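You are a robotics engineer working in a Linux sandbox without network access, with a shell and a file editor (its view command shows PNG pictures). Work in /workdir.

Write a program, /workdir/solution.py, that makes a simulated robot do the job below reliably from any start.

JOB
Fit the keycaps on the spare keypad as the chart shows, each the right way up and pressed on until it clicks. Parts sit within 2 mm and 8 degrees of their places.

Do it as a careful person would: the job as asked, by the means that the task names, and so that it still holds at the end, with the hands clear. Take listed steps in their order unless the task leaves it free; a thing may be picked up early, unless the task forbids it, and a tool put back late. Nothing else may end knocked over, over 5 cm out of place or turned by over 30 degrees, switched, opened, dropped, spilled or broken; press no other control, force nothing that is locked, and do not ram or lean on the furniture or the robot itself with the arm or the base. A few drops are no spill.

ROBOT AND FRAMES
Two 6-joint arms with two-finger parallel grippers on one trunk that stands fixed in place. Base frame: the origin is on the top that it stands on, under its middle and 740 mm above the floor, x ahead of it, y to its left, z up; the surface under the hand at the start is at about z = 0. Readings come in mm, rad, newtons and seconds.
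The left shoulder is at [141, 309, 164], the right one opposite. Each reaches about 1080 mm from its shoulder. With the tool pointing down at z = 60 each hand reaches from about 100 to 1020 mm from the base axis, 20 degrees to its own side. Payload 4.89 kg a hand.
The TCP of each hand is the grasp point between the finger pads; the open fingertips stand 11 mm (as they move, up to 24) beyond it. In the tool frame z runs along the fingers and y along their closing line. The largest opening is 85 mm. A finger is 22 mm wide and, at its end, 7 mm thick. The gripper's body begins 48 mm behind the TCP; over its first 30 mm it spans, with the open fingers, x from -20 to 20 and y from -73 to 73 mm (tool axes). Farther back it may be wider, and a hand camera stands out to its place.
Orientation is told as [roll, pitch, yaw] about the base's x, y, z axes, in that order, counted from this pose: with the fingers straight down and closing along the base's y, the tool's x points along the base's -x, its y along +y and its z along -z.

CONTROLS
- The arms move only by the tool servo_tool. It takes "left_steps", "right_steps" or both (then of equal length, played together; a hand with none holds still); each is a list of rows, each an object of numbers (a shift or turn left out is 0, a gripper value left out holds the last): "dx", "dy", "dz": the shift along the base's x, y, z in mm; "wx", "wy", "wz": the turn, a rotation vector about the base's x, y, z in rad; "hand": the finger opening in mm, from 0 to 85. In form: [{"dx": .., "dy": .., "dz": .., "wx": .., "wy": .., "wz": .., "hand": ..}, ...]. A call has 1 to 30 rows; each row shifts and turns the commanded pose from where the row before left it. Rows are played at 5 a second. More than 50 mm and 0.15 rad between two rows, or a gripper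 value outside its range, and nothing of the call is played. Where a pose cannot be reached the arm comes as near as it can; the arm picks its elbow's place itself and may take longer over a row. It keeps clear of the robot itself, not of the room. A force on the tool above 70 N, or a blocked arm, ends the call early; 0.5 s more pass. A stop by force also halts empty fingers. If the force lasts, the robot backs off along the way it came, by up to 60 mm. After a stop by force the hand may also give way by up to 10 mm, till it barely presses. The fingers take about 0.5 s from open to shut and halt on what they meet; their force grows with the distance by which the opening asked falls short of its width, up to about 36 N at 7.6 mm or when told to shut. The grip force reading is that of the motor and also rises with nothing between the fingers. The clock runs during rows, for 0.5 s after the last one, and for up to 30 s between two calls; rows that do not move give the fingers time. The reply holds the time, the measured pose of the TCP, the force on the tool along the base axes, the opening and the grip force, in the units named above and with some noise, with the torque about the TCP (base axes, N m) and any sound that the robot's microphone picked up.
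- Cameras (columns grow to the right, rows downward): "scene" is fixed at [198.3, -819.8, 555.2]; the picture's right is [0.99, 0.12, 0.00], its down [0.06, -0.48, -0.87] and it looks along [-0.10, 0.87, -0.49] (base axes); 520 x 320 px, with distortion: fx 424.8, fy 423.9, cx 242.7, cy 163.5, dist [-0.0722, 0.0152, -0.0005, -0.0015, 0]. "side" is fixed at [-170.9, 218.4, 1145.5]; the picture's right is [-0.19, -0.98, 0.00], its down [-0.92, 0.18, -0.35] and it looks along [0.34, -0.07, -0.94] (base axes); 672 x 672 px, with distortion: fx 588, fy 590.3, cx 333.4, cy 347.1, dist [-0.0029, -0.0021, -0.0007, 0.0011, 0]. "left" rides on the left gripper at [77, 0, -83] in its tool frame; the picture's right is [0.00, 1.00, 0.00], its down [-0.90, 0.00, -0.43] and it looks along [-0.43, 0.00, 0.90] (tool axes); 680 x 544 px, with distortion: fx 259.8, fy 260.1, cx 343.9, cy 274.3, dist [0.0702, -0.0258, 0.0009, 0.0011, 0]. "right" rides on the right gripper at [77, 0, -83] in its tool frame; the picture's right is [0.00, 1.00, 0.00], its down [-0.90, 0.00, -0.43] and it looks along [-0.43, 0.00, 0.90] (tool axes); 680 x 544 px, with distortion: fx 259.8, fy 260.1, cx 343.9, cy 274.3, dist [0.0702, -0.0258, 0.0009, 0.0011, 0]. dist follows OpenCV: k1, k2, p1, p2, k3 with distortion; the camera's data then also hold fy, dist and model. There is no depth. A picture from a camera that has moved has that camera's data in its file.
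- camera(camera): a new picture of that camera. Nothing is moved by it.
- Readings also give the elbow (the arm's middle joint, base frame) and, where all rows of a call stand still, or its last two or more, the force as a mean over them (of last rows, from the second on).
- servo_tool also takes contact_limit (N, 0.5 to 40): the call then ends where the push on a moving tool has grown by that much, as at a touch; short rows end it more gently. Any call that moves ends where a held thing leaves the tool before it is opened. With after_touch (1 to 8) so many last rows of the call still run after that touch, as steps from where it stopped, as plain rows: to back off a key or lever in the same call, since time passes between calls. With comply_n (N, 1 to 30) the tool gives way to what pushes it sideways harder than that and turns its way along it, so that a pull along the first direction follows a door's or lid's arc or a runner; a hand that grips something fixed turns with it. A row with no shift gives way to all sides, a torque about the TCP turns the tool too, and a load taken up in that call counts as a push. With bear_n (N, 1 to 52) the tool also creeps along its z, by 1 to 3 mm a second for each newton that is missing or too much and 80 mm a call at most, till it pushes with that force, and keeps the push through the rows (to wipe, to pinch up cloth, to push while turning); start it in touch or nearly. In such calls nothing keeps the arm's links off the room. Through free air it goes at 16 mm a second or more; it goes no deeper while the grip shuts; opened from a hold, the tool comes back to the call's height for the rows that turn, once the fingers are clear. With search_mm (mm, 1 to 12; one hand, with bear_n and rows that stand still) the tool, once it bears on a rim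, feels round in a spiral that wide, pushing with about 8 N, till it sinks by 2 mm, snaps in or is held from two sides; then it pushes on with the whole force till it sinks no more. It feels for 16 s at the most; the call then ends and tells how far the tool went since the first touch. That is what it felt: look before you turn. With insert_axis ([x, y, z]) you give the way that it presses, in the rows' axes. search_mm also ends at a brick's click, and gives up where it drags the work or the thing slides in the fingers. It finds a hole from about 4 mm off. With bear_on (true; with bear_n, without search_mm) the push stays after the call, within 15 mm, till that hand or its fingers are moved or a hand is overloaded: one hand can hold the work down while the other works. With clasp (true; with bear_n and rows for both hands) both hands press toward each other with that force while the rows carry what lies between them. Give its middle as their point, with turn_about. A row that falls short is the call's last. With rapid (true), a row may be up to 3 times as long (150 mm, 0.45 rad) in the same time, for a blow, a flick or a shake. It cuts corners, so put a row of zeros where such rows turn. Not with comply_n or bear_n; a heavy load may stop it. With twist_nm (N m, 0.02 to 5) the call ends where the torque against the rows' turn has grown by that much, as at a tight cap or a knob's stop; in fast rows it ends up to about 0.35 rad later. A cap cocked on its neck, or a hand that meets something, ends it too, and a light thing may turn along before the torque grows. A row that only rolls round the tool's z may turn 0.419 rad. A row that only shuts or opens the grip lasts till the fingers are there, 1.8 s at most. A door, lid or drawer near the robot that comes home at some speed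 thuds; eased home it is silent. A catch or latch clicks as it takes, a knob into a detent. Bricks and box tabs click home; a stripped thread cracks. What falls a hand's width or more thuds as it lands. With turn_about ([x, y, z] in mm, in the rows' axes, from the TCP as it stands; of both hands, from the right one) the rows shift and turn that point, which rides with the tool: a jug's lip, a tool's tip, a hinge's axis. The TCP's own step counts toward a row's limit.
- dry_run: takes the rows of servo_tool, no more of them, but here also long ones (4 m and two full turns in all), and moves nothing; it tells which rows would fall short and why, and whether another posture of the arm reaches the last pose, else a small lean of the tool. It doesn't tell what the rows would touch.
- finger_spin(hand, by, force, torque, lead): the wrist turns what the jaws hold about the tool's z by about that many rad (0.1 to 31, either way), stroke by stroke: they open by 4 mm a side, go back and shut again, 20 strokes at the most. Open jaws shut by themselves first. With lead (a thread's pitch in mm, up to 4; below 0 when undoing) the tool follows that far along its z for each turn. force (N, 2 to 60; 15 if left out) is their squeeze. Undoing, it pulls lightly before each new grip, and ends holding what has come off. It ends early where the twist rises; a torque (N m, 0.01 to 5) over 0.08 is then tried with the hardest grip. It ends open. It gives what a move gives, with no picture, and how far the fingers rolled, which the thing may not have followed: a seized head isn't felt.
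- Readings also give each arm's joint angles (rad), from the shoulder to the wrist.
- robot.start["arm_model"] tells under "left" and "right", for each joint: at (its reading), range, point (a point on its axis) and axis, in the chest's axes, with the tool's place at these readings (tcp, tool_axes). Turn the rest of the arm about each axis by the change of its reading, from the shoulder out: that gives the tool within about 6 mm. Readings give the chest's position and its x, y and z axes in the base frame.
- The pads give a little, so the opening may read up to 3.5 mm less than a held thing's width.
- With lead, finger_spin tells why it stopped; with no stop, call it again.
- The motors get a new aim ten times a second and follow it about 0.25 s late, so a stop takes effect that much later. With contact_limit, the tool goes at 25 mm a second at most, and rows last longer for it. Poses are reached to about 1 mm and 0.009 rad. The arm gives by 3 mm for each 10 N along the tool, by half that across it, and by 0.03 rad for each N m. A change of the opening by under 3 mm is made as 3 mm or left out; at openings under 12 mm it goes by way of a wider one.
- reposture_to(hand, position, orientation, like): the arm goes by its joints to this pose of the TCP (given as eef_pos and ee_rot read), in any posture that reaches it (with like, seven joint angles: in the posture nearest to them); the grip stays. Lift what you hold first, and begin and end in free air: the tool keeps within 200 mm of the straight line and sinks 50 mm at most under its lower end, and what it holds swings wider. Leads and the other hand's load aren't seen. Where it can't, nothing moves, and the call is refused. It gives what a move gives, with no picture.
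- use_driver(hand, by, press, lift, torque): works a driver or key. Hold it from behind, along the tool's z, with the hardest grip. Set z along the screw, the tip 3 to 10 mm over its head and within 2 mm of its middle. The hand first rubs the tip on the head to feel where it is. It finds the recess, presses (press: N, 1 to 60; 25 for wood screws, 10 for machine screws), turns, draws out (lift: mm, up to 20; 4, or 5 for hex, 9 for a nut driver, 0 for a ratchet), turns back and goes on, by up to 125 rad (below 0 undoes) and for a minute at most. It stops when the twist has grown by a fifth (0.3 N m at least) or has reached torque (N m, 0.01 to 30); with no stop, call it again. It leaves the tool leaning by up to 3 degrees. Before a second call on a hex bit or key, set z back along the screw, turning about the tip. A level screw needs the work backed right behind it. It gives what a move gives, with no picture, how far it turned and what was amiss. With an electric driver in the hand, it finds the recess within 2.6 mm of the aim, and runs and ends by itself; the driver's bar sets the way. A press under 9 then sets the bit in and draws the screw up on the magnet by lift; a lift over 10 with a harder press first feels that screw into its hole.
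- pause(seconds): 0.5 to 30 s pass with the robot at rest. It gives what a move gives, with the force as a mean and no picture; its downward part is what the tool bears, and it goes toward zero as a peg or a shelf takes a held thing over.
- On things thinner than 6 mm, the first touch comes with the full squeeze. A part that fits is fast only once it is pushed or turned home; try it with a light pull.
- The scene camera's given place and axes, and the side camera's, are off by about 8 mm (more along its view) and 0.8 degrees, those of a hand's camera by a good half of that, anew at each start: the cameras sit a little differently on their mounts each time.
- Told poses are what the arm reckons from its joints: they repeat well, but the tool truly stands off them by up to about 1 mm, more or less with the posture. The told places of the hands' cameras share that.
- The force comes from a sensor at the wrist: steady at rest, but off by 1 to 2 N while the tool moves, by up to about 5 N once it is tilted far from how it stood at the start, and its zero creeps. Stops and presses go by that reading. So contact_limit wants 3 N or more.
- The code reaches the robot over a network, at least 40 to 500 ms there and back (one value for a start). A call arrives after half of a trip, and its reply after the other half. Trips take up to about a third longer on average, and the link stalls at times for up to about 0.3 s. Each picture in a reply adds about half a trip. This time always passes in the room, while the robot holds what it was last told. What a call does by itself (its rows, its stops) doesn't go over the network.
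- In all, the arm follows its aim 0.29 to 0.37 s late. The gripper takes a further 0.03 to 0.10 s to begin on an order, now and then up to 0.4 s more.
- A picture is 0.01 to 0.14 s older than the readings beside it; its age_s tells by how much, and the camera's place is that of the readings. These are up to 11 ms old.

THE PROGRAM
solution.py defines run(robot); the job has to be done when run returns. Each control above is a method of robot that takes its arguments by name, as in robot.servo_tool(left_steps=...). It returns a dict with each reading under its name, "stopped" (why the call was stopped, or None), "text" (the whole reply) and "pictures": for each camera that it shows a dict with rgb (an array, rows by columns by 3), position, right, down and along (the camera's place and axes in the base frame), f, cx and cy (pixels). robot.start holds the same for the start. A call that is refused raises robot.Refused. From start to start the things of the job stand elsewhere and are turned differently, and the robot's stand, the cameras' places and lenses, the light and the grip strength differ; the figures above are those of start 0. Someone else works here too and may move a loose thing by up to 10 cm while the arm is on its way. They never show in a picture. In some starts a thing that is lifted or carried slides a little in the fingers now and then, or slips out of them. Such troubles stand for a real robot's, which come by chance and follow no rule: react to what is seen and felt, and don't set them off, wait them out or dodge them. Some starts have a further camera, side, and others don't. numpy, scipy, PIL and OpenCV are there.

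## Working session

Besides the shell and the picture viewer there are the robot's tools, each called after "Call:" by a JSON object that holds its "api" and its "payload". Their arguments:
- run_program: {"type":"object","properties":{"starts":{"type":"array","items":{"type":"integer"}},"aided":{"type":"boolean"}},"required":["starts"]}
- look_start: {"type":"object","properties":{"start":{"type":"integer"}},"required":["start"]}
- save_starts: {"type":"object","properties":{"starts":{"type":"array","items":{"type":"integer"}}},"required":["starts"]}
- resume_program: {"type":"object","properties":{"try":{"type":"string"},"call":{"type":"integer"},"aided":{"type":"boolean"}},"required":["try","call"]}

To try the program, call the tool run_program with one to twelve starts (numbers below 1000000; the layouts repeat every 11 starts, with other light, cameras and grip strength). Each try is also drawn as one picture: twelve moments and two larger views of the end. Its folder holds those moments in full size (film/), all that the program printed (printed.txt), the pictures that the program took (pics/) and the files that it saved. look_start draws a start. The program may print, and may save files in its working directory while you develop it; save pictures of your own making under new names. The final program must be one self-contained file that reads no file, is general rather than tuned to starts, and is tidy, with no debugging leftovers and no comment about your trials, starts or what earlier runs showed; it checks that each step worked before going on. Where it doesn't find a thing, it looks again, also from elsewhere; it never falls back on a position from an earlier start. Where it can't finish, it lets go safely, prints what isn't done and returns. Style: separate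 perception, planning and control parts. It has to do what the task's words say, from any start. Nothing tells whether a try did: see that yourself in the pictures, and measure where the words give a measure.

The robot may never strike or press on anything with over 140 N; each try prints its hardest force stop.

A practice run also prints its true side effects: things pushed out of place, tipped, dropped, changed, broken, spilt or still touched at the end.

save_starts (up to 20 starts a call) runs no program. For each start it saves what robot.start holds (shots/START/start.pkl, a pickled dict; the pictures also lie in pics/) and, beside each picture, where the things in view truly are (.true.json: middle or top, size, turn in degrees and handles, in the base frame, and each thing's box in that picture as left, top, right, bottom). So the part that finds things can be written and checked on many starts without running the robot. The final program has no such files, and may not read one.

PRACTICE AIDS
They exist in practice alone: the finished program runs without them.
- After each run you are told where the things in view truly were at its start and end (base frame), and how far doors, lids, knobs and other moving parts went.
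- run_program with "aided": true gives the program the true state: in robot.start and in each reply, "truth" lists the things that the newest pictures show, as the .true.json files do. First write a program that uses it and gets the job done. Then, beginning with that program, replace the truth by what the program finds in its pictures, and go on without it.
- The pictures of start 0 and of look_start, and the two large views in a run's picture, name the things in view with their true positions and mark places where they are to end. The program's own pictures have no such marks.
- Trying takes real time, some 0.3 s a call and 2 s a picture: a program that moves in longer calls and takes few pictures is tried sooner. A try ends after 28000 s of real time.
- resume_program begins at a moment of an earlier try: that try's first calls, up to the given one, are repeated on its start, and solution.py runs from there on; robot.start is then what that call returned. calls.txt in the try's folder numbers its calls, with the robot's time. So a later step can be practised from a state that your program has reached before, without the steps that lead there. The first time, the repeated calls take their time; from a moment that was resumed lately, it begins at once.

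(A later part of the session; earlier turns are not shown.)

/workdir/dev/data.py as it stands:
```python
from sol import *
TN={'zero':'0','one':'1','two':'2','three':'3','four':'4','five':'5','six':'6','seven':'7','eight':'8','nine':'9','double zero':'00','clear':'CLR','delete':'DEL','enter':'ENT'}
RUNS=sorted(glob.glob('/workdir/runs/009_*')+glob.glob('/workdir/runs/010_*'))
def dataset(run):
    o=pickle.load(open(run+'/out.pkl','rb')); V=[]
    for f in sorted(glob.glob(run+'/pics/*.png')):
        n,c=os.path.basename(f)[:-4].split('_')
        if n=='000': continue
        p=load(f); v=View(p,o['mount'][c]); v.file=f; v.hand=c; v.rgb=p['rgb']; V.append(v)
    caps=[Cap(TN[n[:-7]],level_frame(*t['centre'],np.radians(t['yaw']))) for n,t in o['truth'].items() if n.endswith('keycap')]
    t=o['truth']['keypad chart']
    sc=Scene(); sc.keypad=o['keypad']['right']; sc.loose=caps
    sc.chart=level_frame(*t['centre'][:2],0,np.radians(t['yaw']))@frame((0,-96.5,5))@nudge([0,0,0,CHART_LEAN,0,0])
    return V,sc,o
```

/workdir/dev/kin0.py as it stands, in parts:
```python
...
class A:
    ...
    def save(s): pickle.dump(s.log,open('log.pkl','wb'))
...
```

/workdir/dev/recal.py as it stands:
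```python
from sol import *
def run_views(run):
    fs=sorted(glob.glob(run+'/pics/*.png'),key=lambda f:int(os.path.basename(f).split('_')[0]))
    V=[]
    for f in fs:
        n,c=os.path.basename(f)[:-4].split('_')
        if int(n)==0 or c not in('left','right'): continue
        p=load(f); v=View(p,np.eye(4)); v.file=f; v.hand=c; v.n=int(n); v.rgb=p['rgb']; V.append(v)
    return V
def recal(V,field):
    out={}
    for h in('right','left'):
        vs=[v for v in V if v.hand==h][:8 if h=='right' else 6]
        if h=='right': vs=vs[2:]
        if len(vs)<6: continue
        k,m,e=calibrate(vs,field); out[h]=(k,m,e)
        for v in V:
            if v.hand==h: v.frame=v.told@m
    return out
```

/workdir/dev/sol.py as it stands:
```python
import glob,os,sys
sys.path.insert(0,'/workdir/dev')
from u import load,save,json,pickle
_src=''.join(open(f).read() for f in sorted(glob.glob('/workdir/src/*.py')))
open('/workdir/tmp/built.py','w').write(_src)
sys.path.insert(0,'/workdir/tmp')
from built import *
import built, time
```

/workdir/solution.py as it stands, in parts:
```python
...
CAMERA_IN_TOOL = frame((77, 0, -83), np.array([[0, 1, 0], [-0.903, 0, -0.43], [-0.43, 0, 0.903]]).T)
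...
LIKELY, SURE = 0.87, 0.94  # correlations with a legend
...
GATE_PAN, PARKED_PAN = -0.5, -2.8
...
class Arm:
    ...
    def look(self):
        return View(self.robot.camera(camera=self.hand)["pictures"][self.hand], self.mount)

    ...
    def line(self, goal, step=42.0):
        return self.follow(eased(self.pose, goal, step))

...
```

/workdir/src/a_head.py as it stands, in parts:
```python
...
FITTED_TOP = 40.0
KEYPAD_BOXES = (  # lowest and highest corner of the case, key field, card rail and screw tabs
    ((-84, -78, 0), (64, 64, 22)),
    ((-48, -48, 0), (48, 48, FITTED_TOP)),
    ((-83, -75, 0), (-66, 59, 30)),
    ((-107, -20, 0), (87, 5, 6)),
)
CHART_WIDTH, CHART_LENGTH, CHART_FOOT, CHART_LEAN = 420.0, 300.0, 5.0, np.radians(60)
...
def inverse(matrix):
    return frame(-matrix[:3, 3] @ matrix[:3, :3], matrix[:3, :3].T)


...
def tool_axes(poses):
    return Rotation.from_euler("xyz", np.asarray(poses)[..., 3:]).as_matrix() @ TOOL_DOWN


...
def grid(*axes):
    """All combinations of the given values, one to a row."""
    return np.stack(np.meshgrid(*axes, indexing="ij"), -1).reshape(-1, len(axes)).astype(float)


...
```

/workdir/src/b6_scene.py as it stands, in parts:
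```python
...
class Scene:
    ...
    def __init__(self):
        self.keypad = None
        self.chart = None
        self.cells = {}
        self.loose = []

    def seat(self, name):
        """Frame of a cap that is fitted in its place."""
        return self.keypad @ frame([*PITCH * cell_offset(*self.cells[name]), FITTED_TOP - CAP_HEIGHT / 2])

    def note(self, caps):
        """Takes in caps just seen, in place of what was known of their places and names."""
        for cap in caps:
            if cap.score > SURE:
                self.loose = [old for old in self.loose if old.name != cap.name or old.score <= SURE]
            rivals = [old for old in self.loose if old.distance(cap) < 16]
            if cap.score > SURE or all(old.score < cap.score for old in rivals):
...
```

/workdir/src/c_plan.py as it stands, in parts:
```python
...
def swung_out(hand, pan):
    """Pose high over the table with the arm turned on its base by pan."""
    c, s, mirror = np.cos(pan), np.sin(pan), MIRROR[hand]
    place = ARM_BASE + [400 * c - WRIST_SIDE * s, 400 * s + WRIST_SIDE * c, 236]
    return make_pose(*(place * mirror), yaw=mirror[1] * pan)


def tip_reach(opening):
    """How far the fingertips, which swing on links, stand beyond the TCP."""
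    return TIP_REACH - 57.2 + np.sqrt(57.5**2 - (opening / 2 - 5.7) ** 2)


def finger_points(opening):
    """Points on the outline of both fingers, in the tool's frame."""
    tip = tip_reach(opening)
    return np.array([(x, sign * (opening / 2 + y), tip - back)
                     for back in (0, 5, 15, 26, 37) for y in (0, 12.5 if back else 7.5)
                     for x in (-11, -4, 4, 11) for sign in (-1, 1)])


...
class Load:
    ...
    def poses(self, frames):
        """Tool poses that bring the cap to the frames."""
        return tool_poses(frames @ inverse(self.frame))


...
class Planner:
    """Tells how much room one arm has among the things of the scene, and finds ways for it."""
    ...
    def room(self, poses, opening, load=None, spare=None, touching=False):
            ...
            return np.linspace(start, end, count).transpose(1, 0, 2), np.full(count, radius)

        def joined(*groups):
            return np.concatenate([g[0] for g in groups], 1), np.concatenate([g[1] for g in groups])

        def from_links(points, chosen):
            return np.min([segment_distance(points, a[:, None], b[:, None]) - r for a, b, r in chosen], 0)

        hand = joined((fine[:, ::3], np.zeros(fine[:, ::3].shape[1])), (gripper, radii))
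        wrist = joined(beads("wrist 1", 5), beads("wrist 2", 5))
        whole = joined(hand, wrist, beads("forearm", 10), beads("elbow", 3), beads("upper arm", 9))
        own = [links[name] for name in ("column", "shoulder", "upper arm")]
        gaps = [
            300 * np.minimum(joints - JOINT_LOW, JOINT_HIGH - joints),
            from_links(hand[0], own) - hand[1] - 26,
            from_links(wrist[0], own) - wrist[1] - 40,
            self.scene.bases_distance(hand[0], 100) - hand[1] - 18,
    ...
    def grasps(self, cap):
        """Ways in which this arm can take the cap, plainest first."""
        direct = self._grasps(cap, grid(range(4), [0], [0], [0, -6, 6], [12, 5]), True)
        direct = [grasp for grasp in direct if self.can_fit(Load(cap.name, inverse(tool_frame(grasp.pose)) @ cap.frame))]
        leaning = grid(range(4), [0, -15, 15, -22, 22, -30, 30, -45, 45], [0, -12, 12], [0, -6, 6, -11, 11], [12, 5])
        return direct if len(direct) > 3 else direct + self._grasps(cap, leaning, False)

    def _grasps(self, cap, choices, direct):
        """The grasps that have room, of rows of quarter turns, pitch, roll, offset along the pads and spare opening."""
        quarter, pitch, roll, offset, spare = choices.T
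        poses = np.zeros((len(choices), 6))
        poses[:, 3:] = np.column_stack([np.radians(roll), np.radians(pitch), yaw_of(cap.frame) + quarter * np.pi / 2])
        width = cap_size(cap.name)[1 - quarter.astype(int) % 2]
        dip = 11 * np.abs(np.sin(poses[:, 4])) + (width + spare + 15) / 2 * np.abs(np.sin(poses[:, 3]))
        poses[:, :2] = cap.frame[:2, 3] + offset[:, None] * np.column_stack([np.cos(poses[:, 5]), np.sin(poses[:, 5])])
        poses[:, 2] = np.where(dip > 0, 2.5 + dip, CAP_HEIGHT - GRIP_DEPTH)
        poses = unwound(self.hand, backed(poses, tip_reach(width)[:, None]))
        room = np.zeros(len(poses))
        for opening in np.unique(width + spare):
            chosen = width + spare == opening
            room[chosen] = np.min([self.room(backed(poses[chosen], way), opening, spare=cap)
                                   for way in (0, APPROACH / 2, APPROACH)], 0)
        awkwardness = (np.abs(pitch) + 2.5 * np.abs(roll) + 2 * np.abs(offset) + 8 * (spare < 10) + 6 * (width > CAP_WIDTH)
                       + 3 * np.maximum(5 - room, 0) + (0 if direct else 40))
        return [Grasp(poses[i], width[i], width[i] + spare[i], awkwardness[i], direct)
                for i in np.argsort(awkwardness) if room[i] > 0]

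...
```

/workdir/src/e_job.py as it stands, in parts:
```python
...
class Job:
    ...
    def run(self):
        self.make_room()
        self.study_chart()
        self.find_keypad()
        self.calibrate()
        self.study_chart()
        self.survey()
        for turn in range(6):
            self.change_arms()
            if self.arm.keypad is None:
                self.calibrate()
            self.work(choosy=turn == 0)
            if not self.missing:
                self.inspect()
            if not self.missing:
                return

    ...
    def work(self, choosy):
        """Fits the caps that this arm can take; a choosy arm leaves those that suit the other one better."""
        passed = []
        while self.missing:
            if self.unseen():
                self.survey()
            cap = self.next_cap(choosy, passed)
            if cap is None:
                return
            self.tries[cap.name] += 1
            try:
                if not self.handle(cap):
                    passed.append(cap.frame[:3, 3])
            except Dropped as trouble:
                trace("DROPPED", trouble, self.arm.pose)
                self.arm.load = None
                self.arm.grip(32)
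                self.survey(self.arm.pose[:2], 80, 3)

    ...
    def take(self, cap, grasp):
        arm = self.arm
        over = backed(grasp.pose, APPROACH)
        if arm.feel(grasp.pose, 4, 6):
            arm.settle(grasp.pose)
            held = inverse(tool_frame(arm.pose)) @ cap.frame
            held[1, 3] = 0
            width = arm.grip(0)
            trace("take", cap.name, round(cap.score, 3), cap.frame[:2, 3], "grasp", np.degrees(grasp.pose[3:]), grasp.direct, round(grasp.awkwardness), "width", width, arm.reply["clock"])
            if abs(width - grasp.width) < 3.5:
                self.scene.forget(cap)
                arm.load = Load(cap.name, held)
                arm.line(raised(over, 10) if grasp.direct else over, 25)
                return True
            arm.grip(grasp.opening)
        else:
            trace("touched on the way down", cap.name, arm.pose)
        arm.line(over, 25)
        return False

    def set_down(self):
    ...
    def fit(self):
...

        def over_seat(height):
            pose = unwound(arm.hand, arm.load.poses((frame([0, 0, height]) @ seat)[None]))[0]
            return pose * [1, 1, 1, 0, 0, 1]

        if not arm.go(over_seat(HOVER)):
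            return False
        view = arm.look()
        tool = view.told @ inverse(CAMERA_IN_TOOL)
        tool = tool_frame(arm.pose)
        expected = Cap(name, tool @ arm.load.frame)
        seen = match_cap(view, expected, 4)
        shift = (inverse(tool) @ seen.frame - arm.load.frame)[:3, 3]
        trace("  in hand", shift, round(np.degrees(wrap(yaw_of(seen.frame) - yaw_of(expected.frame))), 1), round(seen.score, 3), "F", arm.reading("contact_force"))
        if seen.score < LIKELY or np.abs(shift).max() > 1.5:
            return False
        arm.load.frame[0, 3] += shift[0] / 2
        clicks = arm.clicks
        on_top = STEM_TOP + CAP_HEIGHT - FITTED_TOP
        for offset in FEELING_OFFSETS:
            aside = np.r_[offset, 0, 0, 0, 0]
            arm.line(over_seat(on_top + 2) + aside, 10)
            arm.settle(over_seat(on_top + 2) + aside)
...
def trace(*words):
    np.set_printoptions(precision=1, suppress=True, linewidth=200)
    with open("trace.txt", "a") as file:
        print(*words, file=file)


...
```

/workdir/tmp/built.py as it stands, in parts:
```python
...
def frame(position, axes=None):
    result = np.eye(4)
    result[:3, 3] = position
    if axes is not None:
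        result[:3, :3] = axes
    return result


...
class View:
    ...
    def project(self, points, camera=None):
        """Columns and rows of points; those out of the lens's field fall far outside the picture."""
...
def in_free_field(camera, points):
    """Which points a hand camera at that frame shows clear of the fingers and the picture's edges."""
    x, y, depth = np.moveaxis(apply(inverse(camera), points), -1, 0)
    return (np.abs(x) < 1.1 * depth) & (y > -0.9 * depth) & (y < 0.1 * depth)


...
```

```bash
cd /workdir; python3 - <<'E'
import re
def sub(f,a,b,n=1):
    s=open(f).read(); assert s.count(a)>=1,(f,a); open(f,'w').write(s.replace(a,b) if n==0 else s.replace(a,b,n))
sub('src/a_head.py','''    ((-84, -78, 0), (64, 64, 22)),
    ((-48, -48, 0), (48, 48, FITTED_TOP)),
    ((-83, -75, 0), (-66, 59, 30)),
    ((-107, -20, 0), (87, 5, 6)),
''','''    ((-86, -80, 0), (66, 66, 22)),
    ((-48, -48, 0), (48, 48, FITTED_TOP)),
    ((-84, -76, 0), (-65, 60, 30)),
    ((-108, -21, 0), (88, 6, 6)),
''')
sub('src/c_plan.py','''    tip = tip_reach(opening)
    return np.array([(x, sign * (opening / 2 + y), tip - back)
                     for back in (0, 5, 15, 26, 37) for y in (0, 12.5 if back else 7.5)
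                     for x in (-11, -4, 4, 11) for sign in (-1, 1)])
''','''    outline = np.vstack([grid(np.linspace(-11, 11, 9), [0, 1]), grid([-11, 11], [0.25, 0.5, 0.75])])
    return np.array([(x, sign * (opening / 2 + y * (12.3 if back else 7.5)), tip_reach(opening) - back)
                     for back in (0, 5, 13, 24, 37) for x, y in outline for sign in (-1, 1)])
''')
sub('src/c_plan.py','hand = joined((fine[:, ::3], np.zeros(fine[:, ::3].shape[1])), (gripper, radii))','hand = joined((fine[:, ::7], np.zeros(fine[:, ::7].shape[1])), (gripper, radii))')
sub('src/c_plan.py','''+ 3 * np.maximum(5 - room, 0) + (0 if direct else 40))''','''+ 3 * np.maximum(5 - room, 0) + (0 if direct else 40) + 70 * self.scene.failures_like(poses))''')
sub('src/b6_scene.py','''        self.loose = []

''','''        self.loose = []
        self.failed_grasps = []

    def failures_like(self, poses):
        """For each tool pose, how many grasps have failed with the fingers in much the same place."""
        axes, count = tool_axes(poses), np.zeros(len(poses))
        for failed in self.failed_grasps:
            aligned = np.abs((axes * tool_axes(failed)).sum(1)).min(1) > 0.99
            count += aligned & (np.linalg.norm(poses[:, :3] - failed[:3], axis=1) < 4)
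        return count

''')
sub('src/e_job.py','''        arm.line(over, 25)
        return False
''','''        self.scene.failed_grasps.append(grasp.pose)
        arm.line(over, 25)
        return False
''')
sub('src/e_job.py','if seen.score < LIKELY or','if seen.score < 0.7 or')
sub('src/e_job.py','''        tool = view.told @ inverse(CAMERA_IN_TOOL)
''','')
sub('src/e_job.py','''                trace("DROPPED", trouble, self.arm.pose)
''','''                trace("DROPPED", trouble, self.arm.pose, self.arm.reply["clock"], self.arm.reply.get("heard"))
                self.arm.look()
''')
sub('src/e_job.py','for turn in range(6):','for turn in range(3):')
E
cat src/*.py > solution.py; cat > tmp/f.py <<'E'
import sys; sys.path.insert(0,'/workdir/dev')
from data import *
for run in RUNS:
    V,sc,o=dataset(run)
    sc.cells={'7':(0,0),'8':(1,0),'9':(2,0),'CLR':(3,0),'4':(0,1),'5':(1,1),'6':(2,1),'DEL':(3,1),'1':(0,2),'2':(1,2),'3':(2,2),'ENT':(3,2.5),'0':(0.5,3),'00':(2,3)}
    P={h:Planner(sc,h,swung_out('left' if h=='right' else 'right',PARKED_PAN)) for h in('right','left')}
    t=time.time(); out=[]
    for c in sc.loose:
        a=[min((g.awkwardness for g in P[h].grasps(c)),default=999) for h in P]
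        if min(a)>35: out.append(f"{c.name}:{a[0]:.0f}/{a[1]:.0f}")
    print(run[-11:],int(run.split('start')[1])%11,out,round(time.time()-t,1))
E
OMP_NUM_THREADS=1 timeout 550 python3 tmp/f.py
```

```text
/009_start2 2 ['7:70/55', '5:70/55', '6:79/79', '2:89/109'] 21.4
/009_start5 5 ['8:72/107', '2:115/74', '9:126/126'] 16.3
010_start10 10 ['8:80/98', '6:60/60'] 15.3
010_start11 0 ['8:55/84', '2:108/74'] 16.5
010_start12 1 ['3:70/55'] 13.0
010_start14 3 ['3:57/86', 'CLR:55/55'] 18.9
010_start15 4 ['6:62/55', 'CLR:100/100'] 13.7
010_start17 6 ['1:55/70', '2:70/62'] 17.0
010_start18 7 [] 10.8
010_start19 8 [] 11.7
/010_start9 9 ['8:55/62', '3:75/98', '00:90/90'] 17.7
```

```bash
cd /workdir; cat src/*.py | cmp - solution.py && python3 -c "import solution" && echo ok; ls runs | tail -3
```

```text
ok
011_start24
012_start24
013_start24
```

Call:
{"api": "run_program", "payload": {"starts": [33,34,35,36,37,38,39,40,41,42,43]}}

```text
start 33: the program ran to its end; ended at 931 s after 596 calls; force stops 0; side effects: none; picture: runs/014_start33/film.png
truly, at the start (base frame, mm): seven keycap middle [26.0, -231.0, 7.0], turned -1.0 degrees; eight keycap middle [-2.0, 303.0, 7.0], turned 102.0 degrees; nine keycap middle [87.0, -132.0, 7.0], turned -67.0 degrees; four keycap middle [186.0, 197.0, 7.0], turned 109.0 degrees; five keycap middle [139.0, -181.0, 7.0], turned -116.0 degrees; six keycap middle [30.0, 154.0, 7.0], turned 24.0 degrees; one keycap middle [218.0, 266.0, 7.0], turned 125.0 degrees; two keycap middle [67.0, -309.0, 7.0], turned 55.0 degrees; three keycap middle [82.0, 201.0, 7.0], turned -124.0 degrees; clear keycap middle [243.0, 98.0, 7.0], turned 63.0 degrees; delete keycap middle [68.0, -252.0, 7.0], turned 99.0 degrees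; double zero keycap middle [130.0, -235.0, 7.0], turned 112.0 degrees; zero keycap middle [345.0, 274.0, 7.0], turned -27.0 degrees; enter keycap middle [234.0, -254.0, 7.0], turned -150.0 degrees; keypad chart middle [449.0, -80.0, 133.0], turned -105.0 degrees
truly, at the end (base frame, mm): seven keycap middle [206.0, 29.0, 33.0], turned -90.0 degrees; eight keycap middle [206.0, 5.0, 33.0], turned -90.0 degrees; nine keycap middle [206.0, -20.0, 33.0], turned -91.0 degrees; four keycap middle [181.0, 29.0, 33.0], turned -90.0 degrees; five keycap middle [181.0, 4.0, 33.0], turned -90.0 degrees; six keycap middle [181.0, -21.0, 33.0], turned -90.0 degrees; one keycap middle [156.0, 29.0, 33.0], turned -90.0 degrees; two keycap middle [156.0, 5.0, 33.0], turned -88.0 degrees; three keycap middle [156.0, -20.0, 33.0], turned -90.0 degrees; clear keycap middle [206.0, -45.0, 33.0], turned -90.0 degrees; delete keycap middle [181.0, -46.0, 33.0], turned -90.0 degrees; double zero keycap middle [131.0, -20.0, 33.0], turned -90.0 degrees; zero keycap middle [131.0, 17.0, 33.0], turned -90.0 degrees; enter keycap middle [143.0, -45.0, 33.0], turned -90.0 degrees; keypad chart middle [449.0, -80.0, 133.0], turned -105.0 degrees
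Not fitted: []

start 34: the program ran to its end; ended at 742 s after 545 calls; force stops 0; side effects: none; picture: runs/014_start34/film.png
truly, at the start (base frame, mm): seven keycap middle [12.0, -116.0, 7.0], turned -94.0 degrees; eight keycap middle [142.0, 193.0, 7.0], turned -28.0 degrees; nine keycap middle [124.0, -192.0, 7.0], turned 55.0 degrees; four keycap middle [281.0, 199.0, 7.0], turned -46.0 degrees; five keycap middle [167.0, -249.0, 7.0], turned 145.0 degrees; six keycap middle [56.0, 107.0, 7.0], turned -149.0 degrees; one keycap middle [170.0, 263.0, 7.0], turned 141.0 degrees; two keycap middle [83.0, -259.0, 7.0], turned -153.0 degrees; three keycap middle [-28.0, 74.0, 7.0], turned 124.0 degrees; clear keycap middle [292.0, 44.0, 7.0], turned 79.0 degrees; delete keycap middle [200.0, -204.0, 7.0], turned 179.0 degrees; double zero keycap middle [138.0, -147.0, 7.0], turned 32.0 degrees; zero keycap middle [233.0, 148.0, 7.0], turned 144.0 degrees; enter keycap middle [343.0, -253.0, 7.0], turned 46.0 degrees; keypad chart middle [461.0, 57.0, 133.0], turned -98.0 degrees
truly, at the end (base frame, mm): seven keycap middle [206.0, 29.0, 33.0], turned -90.0 degrees; eight keycap middle [206.0, 5.0, 33.0], turned -90.0 degrees; nine keycap middle [206.0, -21.0, 33.0], turned -90.0 degrees; four keycap middle [181.0, 30.0, 33.0], turned -90.0 degrees; five keycap middle [181.0, 5.0, 33.0], turned -91.0 degrees; six keycap middle [181.0, -20.0, 33.0], turned -90.0 degrees; one keycap middle [156.0, 30.0, 33.0], turned -91.0 degrees; two keycap middle [156.0, 5.0, 33.0], turned -91.0 degrees; three keycap middle [156.0, -21.0, 33.0], turned -90.0 degrees; clear keycap middle [206.0, -45.0, 33.0], turned -90.0 degrees; delete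 keycap middle [181.0, -45.0, 33.0], turned -90.0 degrees; double zero keycap middle [131.0, -21.0, 33.0], turned -91.0 degrees; zero keycap middle [131.0, 17.0, 33.0], turned -90.0 degrees; enter keycap middle [143.0, -45.0, 33.0], turned -90.0 degrees; keypad chart middle [461.0, 57.0, 133.0], turned -98.0 degrees
Not fitted: []

start 35: the simulator could not run this start; take another

start 36: the program ran to its end; ended at 1654 s after 1058 calls; force stops 0; side effects: none; picture: runs/014_start36/film.png
truly, at the start (base frame, mm): seven keycap middle [14.0, -269.0, 7.0], turned 150.0 degrees; eight keycap middle [176.0, 262.0, 7.0], turned 110.0 degrees; nine keycap middle [98.0, -85.0, 7.0], turned 3.0 degrees; four keycap middle [245.0, 262.0, 7.0], turned -72.0 degrees; five keycap middle [276.0, -351.0, 7.0], turned -74.0 degrees; six keycap middle [84.0, 140.0, 7.0], turned -41.0 degrees; one keycap middle [48.0, 244.0, 7.0], turned 126.0 degrees; two keycap middle [-32.0, -210.0, 7.0], turned 96.0 degrees; three keycap middle [10.0, 307.0, 7.0], turned 99.0 degrees; clear keycap middle [37.0, 77.0, 7.0], turned -52.0 degrees; delete keycap middle [143.0, -223.0, 7.0], turned -87.0 degrees; double zero keycap middle [86.0, -185.0, 7.0], turned -76.0 degrees; zero keycap middle [283.0, 152.0, 7.0], turned -16.0 degrees; enter keycap middle [191.0, -281.0, 7.0], turned -171.0 degrees; keypad chart middle [449.0, 44.0, 133.0], turned -87.0 degrees
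truly, at the end (base frame, mm): seven keycap middle [206.0, 30.0, 33.0], turned -91.0 degrees; eight keycap middle [206.0, 4.0, 33.0], turned -89.0 degrees; nine keycap middle [206.0, -21.0, 33.0], turned -90.0 degrees; four keycap middle [181.0, 30.0, 33.0], turned -90.0 degrees; five keycap middle [181.0, 4.0, 33.0], turned -90.0 degrees; six keycap middle [181.0, -21.0, 33.0], turned -90.0 degrees; one keycap middle [156.0, 30.0, 33.0], turned -90.0 degrees; two keycap middle [156.0, 4.0, 33.0], turned -90.0 degrees; three keycap middle [156.0, -20.0, 33.0], turned -90.0 degrees; clear keycap middle [206.0, -46.0, 33.0], turned -90.0 degrees; delete keycap middle [181.0, -45.0, 33.0], turned -90.0 degrees; double zero keycap middle [131.0, -21.0, 33.0], turned -90.0 degrees; zero keycap middle [281.0, 135.0, 10.0], turned -18.0 degrees; enter keycap middle [143.0, -45.0, 33.0], turned -90.0 degrees
Not fitted: ['0']

start 37: the program ran to its end; ended at 936 s after 573 calls; force stops 0; side effects: none; picture: runs/014_start37/film.png
truly, at the start (base frame, mm): seven keycap middle [57.0, -77.0, 7.0], turned -7.0 degrees; eight keycap middle [102.0, 181.0, 7.0], turned -101.0 degrees; nine keycap middle [188.0, -163.0, 7.0], turned -37.0 degrees; four keycap middle [206.0, 224.0, 7.0], turned -81.0 degrees; five keycap middle [168.0, -315.0, 7.0], turned 170.0 degrees; six keycap middle [9.0, 74.0, 7.0], turned 64.0 degrees; one keycap middle [170.0, 266.0, 7.0], turned -114.0 degrees; two keycap middle [48.0, -216.0, 7.0], turned 124.0 degrees; three keycap middle [-1.0, 125.0, 7.0], turned 122.0 degrees; clear keycap middle [73.0, 71.0, 7.0], turned -31.0 degrees; delete keycap middle [248.0, -267.0, 7.0], turned -68.0 degrees; double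 zero keycap middle [73.0, -123.0, 7.0], turned 141.0 degrees; zero keycap middle [196.0, 126.0, 7.0], turned -110.0 degrees; enter keycap middle [299.0, -206.0, 7.0], turned 176.0 degrees; keypad chart middle [434.0, 31.0, 133.0], turned -93.0 degrees
truly, at the end (base frame, mm): seven keycap middle [206.0, 30.0, 33.0], turned -89.0 degrees; eight keycap middle [206.0, 5.0, 33.0], turned -89.0 degrees; nine keycap middle [206.0, -21.0, 33.0], turned -90.0 degrees; four keycap middle [181.0, 30.0, 33.0], turned -90.0 degrees; five keycap middle [181.0, 4.0, 33.0], turned -90.0 degrees; six keycap middle [181.0, -20.0, 33.0], turned -90.0 degrees; one keycap middle [156.0, 30.0, 33.0], turned -91.0 degrees; two keycap middle [156.0, 4.0, 33.0], turned -91.0 degrees; three keycap middle [156.0, -20.0, 33.0], turned -90.0 degrees; clear keycap middle [206.0, -45.0, 33.0], turned -90.0 degrees; delete keycap middle [181.0, -45.0, 33.0], turned -91.0 degrees; double zero keycap middle [131.0, -21.0, 33.0], turned -91.0 degrees; zero keycap middle [131.0, 17.0, 33.0], turned -90.0 degrees; enter keycap middle [143.0, -45.0, 33.0], turned -90.0 degrees; keypad chart middle [434.0, 31.0, 133.0], turned -93.0 degrees
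Not fitted: []

start 38: the program ran to its end; ended at 830 s after 617 calls; force stops 0; side effects: none; picture: runs/014_start38/film.png
truly, at the start (base frame, mm): seven keycap middle [16.0, -220.0, 7.0], turned -88.0 degrees; eight keycap middle [85.0, 306.0, 7.0], turned 147.0 degrees; nine keycap middle [72.0, -1.0, 7.0], turned 178.0 degrees; four keycap middle [261.0, 288.0, 7.0], turned 116.0 degrees; five keycap middle [212.0, -248.0, 7.0], turned -36.0 degrees; six keycap middle [11.0, 152.0, 7.0], turned -51.0 degrees; one keycap middle [323.0, 281.0, 7.0], turned -29.0 degrees; two keycap middle [31.0, -313.0, 7.0], turned -110.0 degrees; three keycap middle [99.0, 266.0, 7.0], turned -11.0 degrees; clear keycap middle [164.0, 203.0, 7.0], turned 23.0 degrees; delete keycap middle [61.0, -113.0, 7.0], turned 143.0 degrees; double zero keycap middle [157.0, -131.0, 7.0], turned 48.0 degrees; zero keycap middle [116.0, 123.0, 7.0], turned -63.0 degrees; enter keycap middle [282.0, -133.0, 7.0], turned -138.0 degrees; keypad chart middle [454.0, 23.0, 133.0], turned -99.0 degrees
truly, at the end (base frame, mm): seven keycap middle [206.0, 30.0, 33.0], turned -90.0 degrees; eight keycap middle [206.0, 5.0, 33.0], turned -90.0 degrees; nine keycap middle [206.0, -21.0, 33.0], turned -90.0 degrees; four keycap middle [181.0, 30.0, 33.0], turned -89.0 degrees; five keycap middle [181.0, 4.0, 33.0], turned -90.0 degrees; six keycap middle [181.0, -21.0, 33.0], turned -91.0 degrees; one keycap middle [156.0, 29.0, 33.0], turned -90.0 degrees; two keycap middle [156.0, 4.0, 33.0], turned -90.0 degrees; three keycap middle [156.0, -21.0, 33.0], turned -90.0 degrees; clear keycap middle [206.0, -45.0, 33.0], turned -90.0 degrees; delete keycap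 middle [181.0, -46.0, 33.0], turned -90.0 degrees; double zero keycap middle [131.0, -21.0, 33.0], turned -90.0 degrees; zero keycap middle [131.0, 17.0, 33.0], turned -90.0 degrees; enter keycap middle [143.0, -45.0, 33.0], turned -90.0 degrees; keypad chart middle [454.0, 23.0, 133.0], turned -99.0 degrees
Not fitted: []

start 39: the program ran to its end; ended at 1683 s after 951 calls; force stops 0; side effects: none; picture: runs/014_start39/film.png
truly, at the start (base frame, mm): seven keycap middle [43.0, -193.0, 7.0], turned -28.0 degrees; eight keycap middle [44.0, 172.0, 7.0], turned -78.0 degrees; nine keycap middle [71.0, -87.0, 7.0], turned -141.0 degrees; four keycap middle [126.0, 226.0, 7.0], turned 44.0 degrees; five keycap middle [-5.0, -209.0, 7.0], turned 153.0 degrees; six keycap middle [-26.0, 93.0, 7.0], turned -80.0 degrees; one keycap middle [112.0, 296.0, 7.0], turned -137.0 degrees; two keycap middle [-13.0, -330.0, 7.0], turned 31.0 degrees; three keycap middle [97.0, 106.0, 7.0], turned -49.0 degrees; clear keycap middle [227.0, 189.0, 7.0], turned 100.0 degrees; delete keycap middle [169.0, -305.0, 7.0], turned 154.0 degrees; double zero keycap middle [97.0, -239.0, 7.0], turned 94.0 degrees; zero keycap middle [294.0, 216.0, 7.0], turned -118.0 degrees; enter keycap middle [137.0, -153.0, 7.0], turned 12.0 degrees; keypad chart middle [395.0, -84.0, 133.0], turned -73.0 degrees
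truly, at the end (base frame, mm): seven keycap middle [206.0, 29.0, 33.0], turned -90.0 degrees; eight keycap middle [206.0, 5.0, 33.0], turned -89.0 degrees; nine keycap middle [206.0, -21.0, 33.0], turned -90.0 degrees; four keycap middle [181.0, 29.0, 33.0], turned -89.0 degrees; five keycap middle [181.0, 5.0, 33.0], turned -89.0 degrees; six keycap middle [181.0, -20.0, 33.0], turned -90.0 degrees; one keycap middle [156.0, 30.0, 33.0], turned -90.0 degrees; two keycap middle [156.0, 4.0, 33.0], turned -89.0 degrees; three keycap middle [156.0, -21.0, 33.0], turned -90.0 degrees; clear keycap middle [206.0, -45.0, 33.0], turned -90.0 degrees; delete keycap middle [181.0, -46.0, 33.0], turned -92.0 degrees; double zero keycap middle [111.0, -113.0, 10.0], turned 78.0 degrees; zero keycap middle [131.0, 17.0, 33.0], turned -90.0 degrees; enter keycap middle [143.0, -45.0, 33.0], turned -90.0 degrees; keypad chart middle [395.0, -84.0, 133.0], turned -73.0 degrees
Not fitted: ['00']

start 40: the program ran to its end; ended at 694 s after 524 calls; force stops 0; side effects: none; picture: runs/014_start40/film.png
truly, at the start (base frame, mm): seven keycap middle [3.0, -183.0, 7.0], turned 85.0 degrees; eight keycap middle [81.0, 234.0, 7.0], turned 93.0 degrees; nine keycap middle [231.0, -150.0, 7.0], turned 145.0 degrees; four keycap middle [72.0, 106.0, 7.0], turned -87.0 degrees; five keycap middle [83.0, -270.0, 7.0], turned 179.0 degrees; six keycap middle [-19.0, 199.0, 7.0], turned 44.0 degrees; one keycap middle [217.0, 232.0, 7.0], turned 14.0 degrees; two keycap middle [127.0, -254.0, 7.0], turned 117.0 degrees; three keycap middle [-8.0, 252.0, 7.0], turned 165.0 degrees; clear keycap middle [165.0, 155.0, 7.0], turned 23.0 degrees; delete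 keycap middle [224.0, -214.0, 7.0], turned 177.0 degrees; double zero keycap middle [98.0, -212.0, 7.0], turned 166.0 degrees; zero keycap middle [223.0, 129.0, 7.0], turned 175.0 degrees; enter keycap middle [319.0, -269.0, 7.0], turned -52.0 degrees; keypad chart middle [438.0, 53.0, 133.0], turned -82.0 degrees
truly, at the end (base frame, mm): seven keycap middle [206.0, 29.0, 33.0], turned -90.0 degrees; eight keycap middle [206.0, 4.0, 33.0], turned -88.0 degrees; nine keycap middle [206.0, -21.0, 33.0], turned -90.0 degrees; four keycap middle [181.0, 30.0, 33.0], turned -89.0 degrees; five keycap middle [181.0, 4.0, 33.0], turned -89.0 degrees; six keycap middle [181.0, -20.0, 33.0], turned -89.0 degrees; one keycap middle [156.0, 30.0, 33.0], turned -90.0 degrees; two keycap middle [156.0, 4.0, 33.0], turned -92.0 degrees; three keycap middle [156.0, -21.0, 33.0], turned -90.0 degrees; clear keycap middle [206.0, -46.0, 33.0], turned -89.0 degrees; delete keycap middle [181.0, -46.0, 33.0], turned -91.0 degrees; double zero keycap middle [131.0, -20.0, 33.0], turned -90.0 degrees; zero keycap middle [131.0, 17.0, 33.0], turned -90.0 degrees; enter keycap middle [143.0, -45.0, 33.0], turned -90.0 degrees; keypad chart middle [438.0, 53.0, 133.0], turned -82.0 degrees
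Not fitted: []

start 41: the program ran to its end; ended at 843 s after 528 calls; force stops 0; side effects: none; picture: runs/014_start41/film.png
truly, at the start (base frame, mm): seven keycap middle [31.0, -227.0, 7.0], turned -92.0 degrees; eight keycap middle [81.0, 230.0, 7.0], turned -98.0 degrees; nine keycap middle [254.0, -104.0, 7.0], turned -59.0 degrees; four keycap middle [142.0, 239.0, 7.0], turned -31.0 degrees; five keycap middle [261.0, -229.0, 7.0], turned -174.0 degrees; six keycap middle [47.0, 116.0, 7.0], turned -106.0 degrees; one keycap middle [98.0, 169.0, 7.0], turned -142.0 degrees; two keycap middle [133.0, -194.0, 7.0], turned 31.0 degrees; three keycap middle [-21.0, 113.0, 7.0], turned -49.0 degrees; clear keycap middle [242.0, 139.0, 7.0], turned 54.0 degrees; delete keycap middle [211.0, -121.0, 7.0], turned 99.0 degrees; double zero keycap middle [19.0, -136.0, 7.0], turned -75.0 degrees; zero keycap middle [258.0, 200.0, 7.0], turned 40.0 degrees; enter keycap middle [191.0, -263.0, 7.0], turned -166.0 degrees; keypad chart middle [431.0, -52.0, 133.0], turned -101.0 degrees
truly, at the end (base frame, mm): seven keycap middle [206.0, 29.0, 33.0], turned -91.0 degrees; eight keycap middle [206.0, 5.0, 33.0], turned -89.0 degrees; nine keycap middle [206.0, -20.0, 33.0], turned -90.0 degrees; four keycap middle [181.0, 29.0, 33.0], turned -89.0 degrees; five keycap middle [181.0, 5.0, 33.0], turned -91.0 degrees; six keycap middle [181.0, -21.0, 33.0], turned -90.0 degrees; one keycap middle [156.0, 30.0, 33.0], turned -90.0 degrees; two keycap middle [156.0, 5.0, 33.0], turned -90.0 degrees; three keycap middle [156.0, -21.0, 33.0], turned -90.0 degrees; clear keycap middle [206.0, -45.0, 33.0], turned -90.0 degrees; delete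 keycap middle [181.0, -45.0, 33.0], turned -90.0 degrees; double zero keycap middle [131.0, -20.0, 33.0], turned -90.0 degrees; zero keycap middle [131.0, 17.0, 33.0], turned -90.0 degrees; enter keycap middle [143.0, -46.0, 33.0], turned -90.0 degrees; keypad chart middle [431.0, -52.0, 133.0], turned -101.0 degrees
Not fitted: []

start 42: the program ran to its end; ended at 931 s after 595 calls; force stops 0; side effects: none; picture: runs/014_start42/film.png
truly, at the start (base frame, mm): seven keycap middle [29.0, -174.0, 7.0], turned -143.0 degrees; eight keycap middle [71.0, 277.0, 7.0], turned 104.0 degrees; nine keycap middle [299.0, -2.0, 7.0], turned 35.0 degrees; four keycap middle [230.0, 238.0, 7.0], turned -99.0 degrees; five keycap middle [71.0, -103.0, 7.0], turned -106.0 degrees; six keycap middle [4.0, 204.0, 7.0], turned 140.0 degrees; one keycap middle [159.0, 310.0, 7.0], turned 177.0 degrees; two keycap middle [96.0, -189.0, 7.0], turned 51.0 degrees; three keycap middle [148.0, 361.0, 7.0], turned 167.0 degrees; clear keycap middle [121.0, 201.0, 7.0], turned -169.0 degrees; delete keycap middle [228.0, -7.0, 7.0], turned 41.0 degrees; double zero keycap middle [61.0, 61.0, 7.0], turned -23.0 degrees; zero keycap middle [214.0, 314.0, 7.0], turned -24.0 degrees; enter keycap middle [224.0, -118.0, 7.0], turned -26.0 degrees; keypad chart middle [461.0, 63.0, 133.0], turned -93.0 degrees
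truly, at the end (base frame, mm): seven keycap middle [206.0, 129.0, 33.0], turned -90.0 degrees; eight keycap middle [206.0, 104.0, 33.0], turned -90.0 degrees; nine keycap middle [206.0, 79.0, 33.0], turned -89.0 degrees; four keycap middle [181.0, 130.0, 33.0], turned -90.0 degrees; five keycap middle [181.0, 104.0, 33.0], turned -91.0 degrees; six keycap middle [181.0, 79.0, 33.0], turned -89.0 degrees; one keycap middle [156.0, 130.0, 33.0], turned -89.0 degrees; two keycap middle [156.0, 104.0, 33.0], turned -91.0 degrees; three keycap middle [156.0, 80.0, 33.0], turned -91.0 degrees; clear keycap middle [206.0, 54.0, 33.0], turned -90.0 degrees; delete keycap middle [181.0, 54.0, 33.0], turned -89.0 degrees; double zero keycap middle [131.0, 80.0, 33.0], turned -90.0 degrees; zero keycap middle [131.0, 117.0, 33.0], turned -90.0 degrees; enter keycap middle [143.0, 54.0, 33.0], turned -90.0 degrees; keypad chart middle [461.0, 63.0, 133.0], turned -93.0 degrees
Not fitted: []

start 43: the program ran to its end; ended at 977 s after 597 calls; force stops 0; side effects: none; picture: runs/014_start43/film.png
truly, at the start (base frame, mm): seven keycap middle [120.0, -162.0, 7.0], turned -74.0 degrees; eight keycap middle [35.0, 313.0, 7.0], turned -51.0 degrees; nine keycap middle [79.0, -127.0, 7.0], turned 57.0 degrees; four keycap middle [84.0, 91.0, 7.0], turned -83.0 degrees; five keycap middle [156.0, -258.0, 7.0], turned -54.0 degrees; six keycap middle [42.0, 69.0, 7.0], turned 176.0 degrees; one keycap middle [116.0, 288.0, 7.0], turned 79.0 degrees; two keycap middle [33.0, -255.0, 7.0], turned -28.0 degrees; three keycap middle [42.0, 258.0, 7.0], turned -100.0 degrees; clear keycap middle [141.0, 122.0, 7.0], turned -1.0 degrees; delete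 keycap middle [211.0, -243.0, 7.0], turned 1.0 degrees; double zero keycap middle [-32.0, -115.0, 7.0], turned -56.0 degrees; zero keycap middle [214.0, 203.0, 7.0], turned -43.0 degrees; enter keycap middle [246.0, -148.0, 7.0], turned 22.0 degrees; keypad chart middle [447.0, -83.0, 133.0], turned -104.0 degrees
truly, at the end (base frame, mm): seven keycap middle [206.0, 29.0, 33.0], turned -90.0 degrees; eight keycap middle [206.0, 4.0, 33.0], turned -91.0 degrees; nine keycap middle [206.0, -21.0, 33.0], turned -90.0 degrees; four keycap middle [181.0, 30.0, 33.0], turned -90.0 degrees; five keycap middle [181.0, 5.0, 33.0], turned -90.0 degrees; six keycap middle [181.0, -21.0, 33.0], turned -91.0 degrees; one keycap middle [156.0, 30.0, 33.0], turned -89.0 degrees; two keycap middle [156.0, 4.0, 33.0], turned -89.0 degrees; three keycap middle [156.0, -21.0, 33.0], turned -89.0 degrees; clear keycap middle [206.0, -46.0, 33.0], turned -90.0 degrees; delete keycap middle [181.0, -46.0, 33.0], turned -92.0 degrees; double zero keycap middle [131.0, -21.0, 33.0], turned -90.0 degrees; zero keycap middle [131.0, 17.0, 33.0], turned -90.0 degrees; enter keycap middle [143.0, -46.0, 33.0], turned -90.0 degrees; keypad chart middle [447.0, -83.0, 133.0], turned -104.0 degrees
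Not fitted: []
```

```bash
cd /workdir; cat > dev/tr.py <<'E'
import sys,re,glob
for run in sorted(glob.glob('/workdir/runs/'+sys.argv[1]+'*')):
    try: L=open(run+'/trace.txt').read().split('\n')
    except: continue
    print('==',run.split('/')[-1], 'takes',sum(l.startswith('take') for l in L),'surveys',sum(l.startswith('survey') for l in L))
    last=''
    for l in L:
        l=l.replace('np.float64','')
        if l.startswith('take'): last=l; continue
        show=False
        if l.startswith('  in hand'):
            v=[float(x) for x in re.findall(r'-?\d+\.?\d*(?:e-?\d+)?',l)]
            show=max(map(abs,v[:3]))>1.0 or abs(v[3])>2.5 or v[4]<0.76
        elif l.startswith('  insert'):
            v=[float(x) for x in re.findall(r'-?\d+\.?\d*',l)]
            show=v[0]!=0 or v[1]!=0 or v[2]<2.5
        elif l.startswith('  press'):
            v=float(l.split()[1]); show=l.count('(')>2 or 'snap' not in l or not 1.0<v<2.6
        elif l.startswith('set down'): show=abs(float(l.split()[-1]))>1.2
        elif l.startswith('inspect'):
            v=[x.split(':')[1].split('/') for x in l.split()[1:]]
            print('  inspect min',min(float(a) for a,b in v),'max',max(float(b) for a,b in v))
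        elif l.startswith('CAL') or l.startswith('survey'): pass
        else: show=bool(l)
        if show:
            if last: print(last[:150]); last=''
            print(l[:230])
E
python3 dev/tr.py 014
```

```text
== 014_start33 takes 17 surveys 3
take 00 0.992 [ 129.5 -234.9] grasp [ 0.   0.  21.9] True 0 width 20.0 378.9
  press 1.3 [(22.7, (0.6), None), (38.0, (-0.5), 'snap')] 413.8
take 0 0.997 [345.  274.5] grasp [ 0.   0.  62.5] True 6 width 44.8 585.5
  in hand [ 1.7 -0.2  0. ] 0.0 0.975 F [0.1, 0.6, -0.2]
set down 0 [130. 150.] 2.4998588489278397
take 2 0.988 [ 130.4 -269.6] grasp [  0.    0.  -90.1] True 0 width 20.0 700.3
  insert [0. 0.] True 2.2 [0.  0.3] F [0.3, -1.4, 1.9]
  inspect min 0.98 max 0.1
== 014_start34 takes 15 surveys 2
take 00 0.993 [ 138.4 -146.7] grasp [  0.    0.  -58.3] True 0 width 20.1 162.1
  press 1.5 [(21.5, (0.5), None), (39.3, (-0.3), 'snap')] 188.8
take DEL 0.976 [ 200.8 -203.4] grasp [   0.     0.  -181.6] True 0 width 20.1 329.7
  in hand [-0.2 -0.2 -0. ] -0.3 0.724 F [-0.1, -0.4, 0.3]
  inspect min 0.97 max 0.3
== 014_start36 takes 18 surveys 134
take 0 0.982 [283.1 151.9] grasp [   0.     0.  -105.9] True 6 width 45.3 206.4
DROPPED stopped in row 5 (left hand): the held thing left the tool; the commanded pose is now the measured one [283.4 151.9  79.9  -0.    0.   -1.9] 208.0 None
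not there
not there
take ENT 0.96 [ 190.5 -280.9] grasp [ 0.   0.  99.6] True 0 width 20.1 400.0
DROPPED stopped in row 18 (left hand): the held thing left the tool; the commanded pose is now the measured one [ 176.2 -213.8   83.     0.    -0.     0.4] 406.4 None
not there
take ENT 0.96 [ 179.3 -216.9] grasp [0.  0.  8.7] True 0 width 20.1 477.7
DROPPED stopped in row 11 (left hand): the held thing left the tool; the commanded pose is now the measured one [ 170.3 -176.    81.8   -0.     0.    -0.6] 482.3 None
take 9 0.966 [ 98.  -85.1] grasp [  0.    0.  -87.5] True 15 width 20.1 855.1
not there
take CLR 0.981 [ 40.9 119.9] grasp [  0.    0.  -89.8] True 0 width 20.1 1010.6
not there
take 8 0.985 [176.5 261.5] grasp [  0.    0.  199.3] True 0 width 20.1 1166.3
not there
take 1 0.979 [ 49.1 244. ] grasp [  0.    0.  -54.3] True 0 width 20.1 1271.6
not there
take 3 0.98 [ 40.4 240.1] grasp [  0.    0.  179.9] True 0 width 20.1 1561.2
not there
not there
== 014_start37 takes 16 surveys 2
  inspect min 0.97 max 0.1
== 014_start38 takes 17 surveys 4
take DEL 0.986 [  61.4 -112.7] grasp [   0.     0.  -217.1] True 0 width 20.0 168.4
  in hand [-0.4  0.1 -0. ] -0.5 0.707 F [-0.1, -0.2, 0.1]
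take 9 0.994 [72.  -1.6] grasp [   0.  -30. -182.] False 96 width 20.0 523.4
set down 9 [  70. -120.] 1.8000000000000078
  inspect min 0.97 max 0.3
== 014_start39 takes 17 surveys 106
take CLR 0.987 [227.5 188.8] grasp [   0.     0.  -170.3] True 0 width 20.0 267.9
  insert [0. 0.] False 2.3 [-0.1  0. ] F [-0.2, 0.2, 0.5]
take 00 0.99 [  97.9 -238.8] grasp [   0.     0.  -176.3] True 0 width 20.0 457.8
DROPPED stopped in row 30 (left hand): the held thing left the tool; the commanded pose is now the measured one [121.5 -73.2  81.1   0.   -0.   -0.8] 466.9 None
take 9 0.995 [ 71.7 -87. ] grasp [ 0.   0.  39.2] True 23 width 20.0 999.4
  in hand [ 1.6  0.2 -0. ] 0.8 0.864 F [0.2, 0.2, -0.4]
set down 9 [ 250. -120.] 2.300568713092815
take 9 0.992 [ 250.  -119.5] grasp [0.  0.  0.3] True 0 width 20.0 1082.0
not there
take 1 0.995 [130.  270.9] grasp [ 0.   0.  90.2] True 0 width 20.0 1437.2
not there
not there
== 014_start40 takes 14 surveys 2
take 0 0.983 [223.7 129.3] grasp [  0.    0.  -94.6] True 6 width 45.2 113.5
  insert [0. 0.] True 2.3 [ 0.5 -0.1] F [-1.4, -0.1, 1.5]
take 00 0.995 [  98.  -212.1] grasp [ 0.   0.  76.1] True 0 width 20.1 303.9
  press 1.8 [(21.0, (0.7), None), (41.8, (0.0), 'snap')] 336.3
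take 1 0.979 [217.2 231.9] grasp [ 0.   0.  13.5] True 0 width 20.1 544.9
  press 1.6 [(22.7, (1.0), None), (36.7, (-0.2), 'snap')] 569.9
take 6 0.97 [-18.8 199. ] grasp [  0.    0.  224.5] True 0 width 20.1 629.2
  press 1.7 [(23.3, (0.8), None), (38.3, (-0.1), 'snap')] 656.9
  inspect min 0.96 max 0.2
== 014_start41 takes 14 surveys 3
not there
take 4 0.988 [141.6 238.7] grasp [  0.    0.  -30.9] True 0 width 19.9 763.2
  press 1.8 [(22.9, (1.1), None), (36.5, (0.0), 'snap')] 791.9
  inspect min 0.98 max 0.6
== 014_start42 takes 17 surveys 4
take 9 0.984 [299.6  -2.4] grasp [  0.   0. -55.] True 0 width 20.0 235.1
  in hand [-1.3 -0.3  0. ] -0.8 0.952 F [0.0, -0.5, -0.1]
take 1 0.989 [158.8 310.3] grasp [  0.   0. 177.] True 0 width 20.0 685.3
  press 1.6 [(21.0, (0.8), None), (36.1, (0.0), 'snap')] 721.3
take 8 0.994 [ 70.6 240.2] grasp [ 0.   0.  90.2] True 0 width 20.0 809.6
  press 1.5 [(22.9, (1.0), None), (36.3, (-0.1), 'snap')] 841.9
  inspect min 0.98 max 0.4
== 014_start43 takes 17 surveys 3
take DEL 0.963 [ 210.8 -243.9] grasp [   0.     0.  -179.4] True 0 width 20.0 402.1
  in hand [-0.3 -0.1  0. ] -0.5 0.699 F [0.0, 0.0, 0.3]
take DEL 0.981 [ 220.4 -119.8] grasp [ 0.   0.  90.1] True 0 width 20.0 450.1
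  in hand [ 0.1 -0.2 -0. ] -0.6 0.721 F [0.3, -0.4, -0.3]
  inspect min 0.96 max 0.4
```

```bash
cd /workdir; cat > tmp/a.py <<'E'
import sys; sys.path.insert(0,'/workdir/dev')
from recal import *
rows=[]
for run,P in (('014_start36',(281,135,10)),('014_start39',(111,-113,10))):
    V=run_views('/workdir/runs/'+run)
    c=[]
    for v in V[30:]:
        if in_free_field(v.frame,np.array(P,float)):
            c.append((np.linalg.norm(v.frame[:3,3]-P),v))
    c.sort(key=lambda x:x[0])
    t=[]
    for d,v in c[:24:3]:
        u=v.project(np.array(P,float)).astype(int)
        im=cv2.copyMakeBorder(v.rgb,60,60,60,60,0)[u[1]+20:u[1]+100,u[0]+20:u[0]+100]
        t.append(cv2.resize(im,None,fx=2,fy=2,interpolation=cv2.INTER_CUBIC))
    rows.append(np.hstack(t))
t=[]
for s in (33,34,36,37,38,39,40,41,42,43):
    V=run_views('/workdir/runs/014_start%d'%s)
    t.append(cv2.resize(V[1].rgb[:330],(256,124),interpolation=cv2.INTER_AREA))
rows+= [np.hstack(t[:5]),np.hstack(t[5:])]
save('/workdir/tmp/a.png',np.vstack(rows))
E
OMP_NUM_THREADS=1 timeout 300 python3 tmp/a.py
```

```text
(no output)
```

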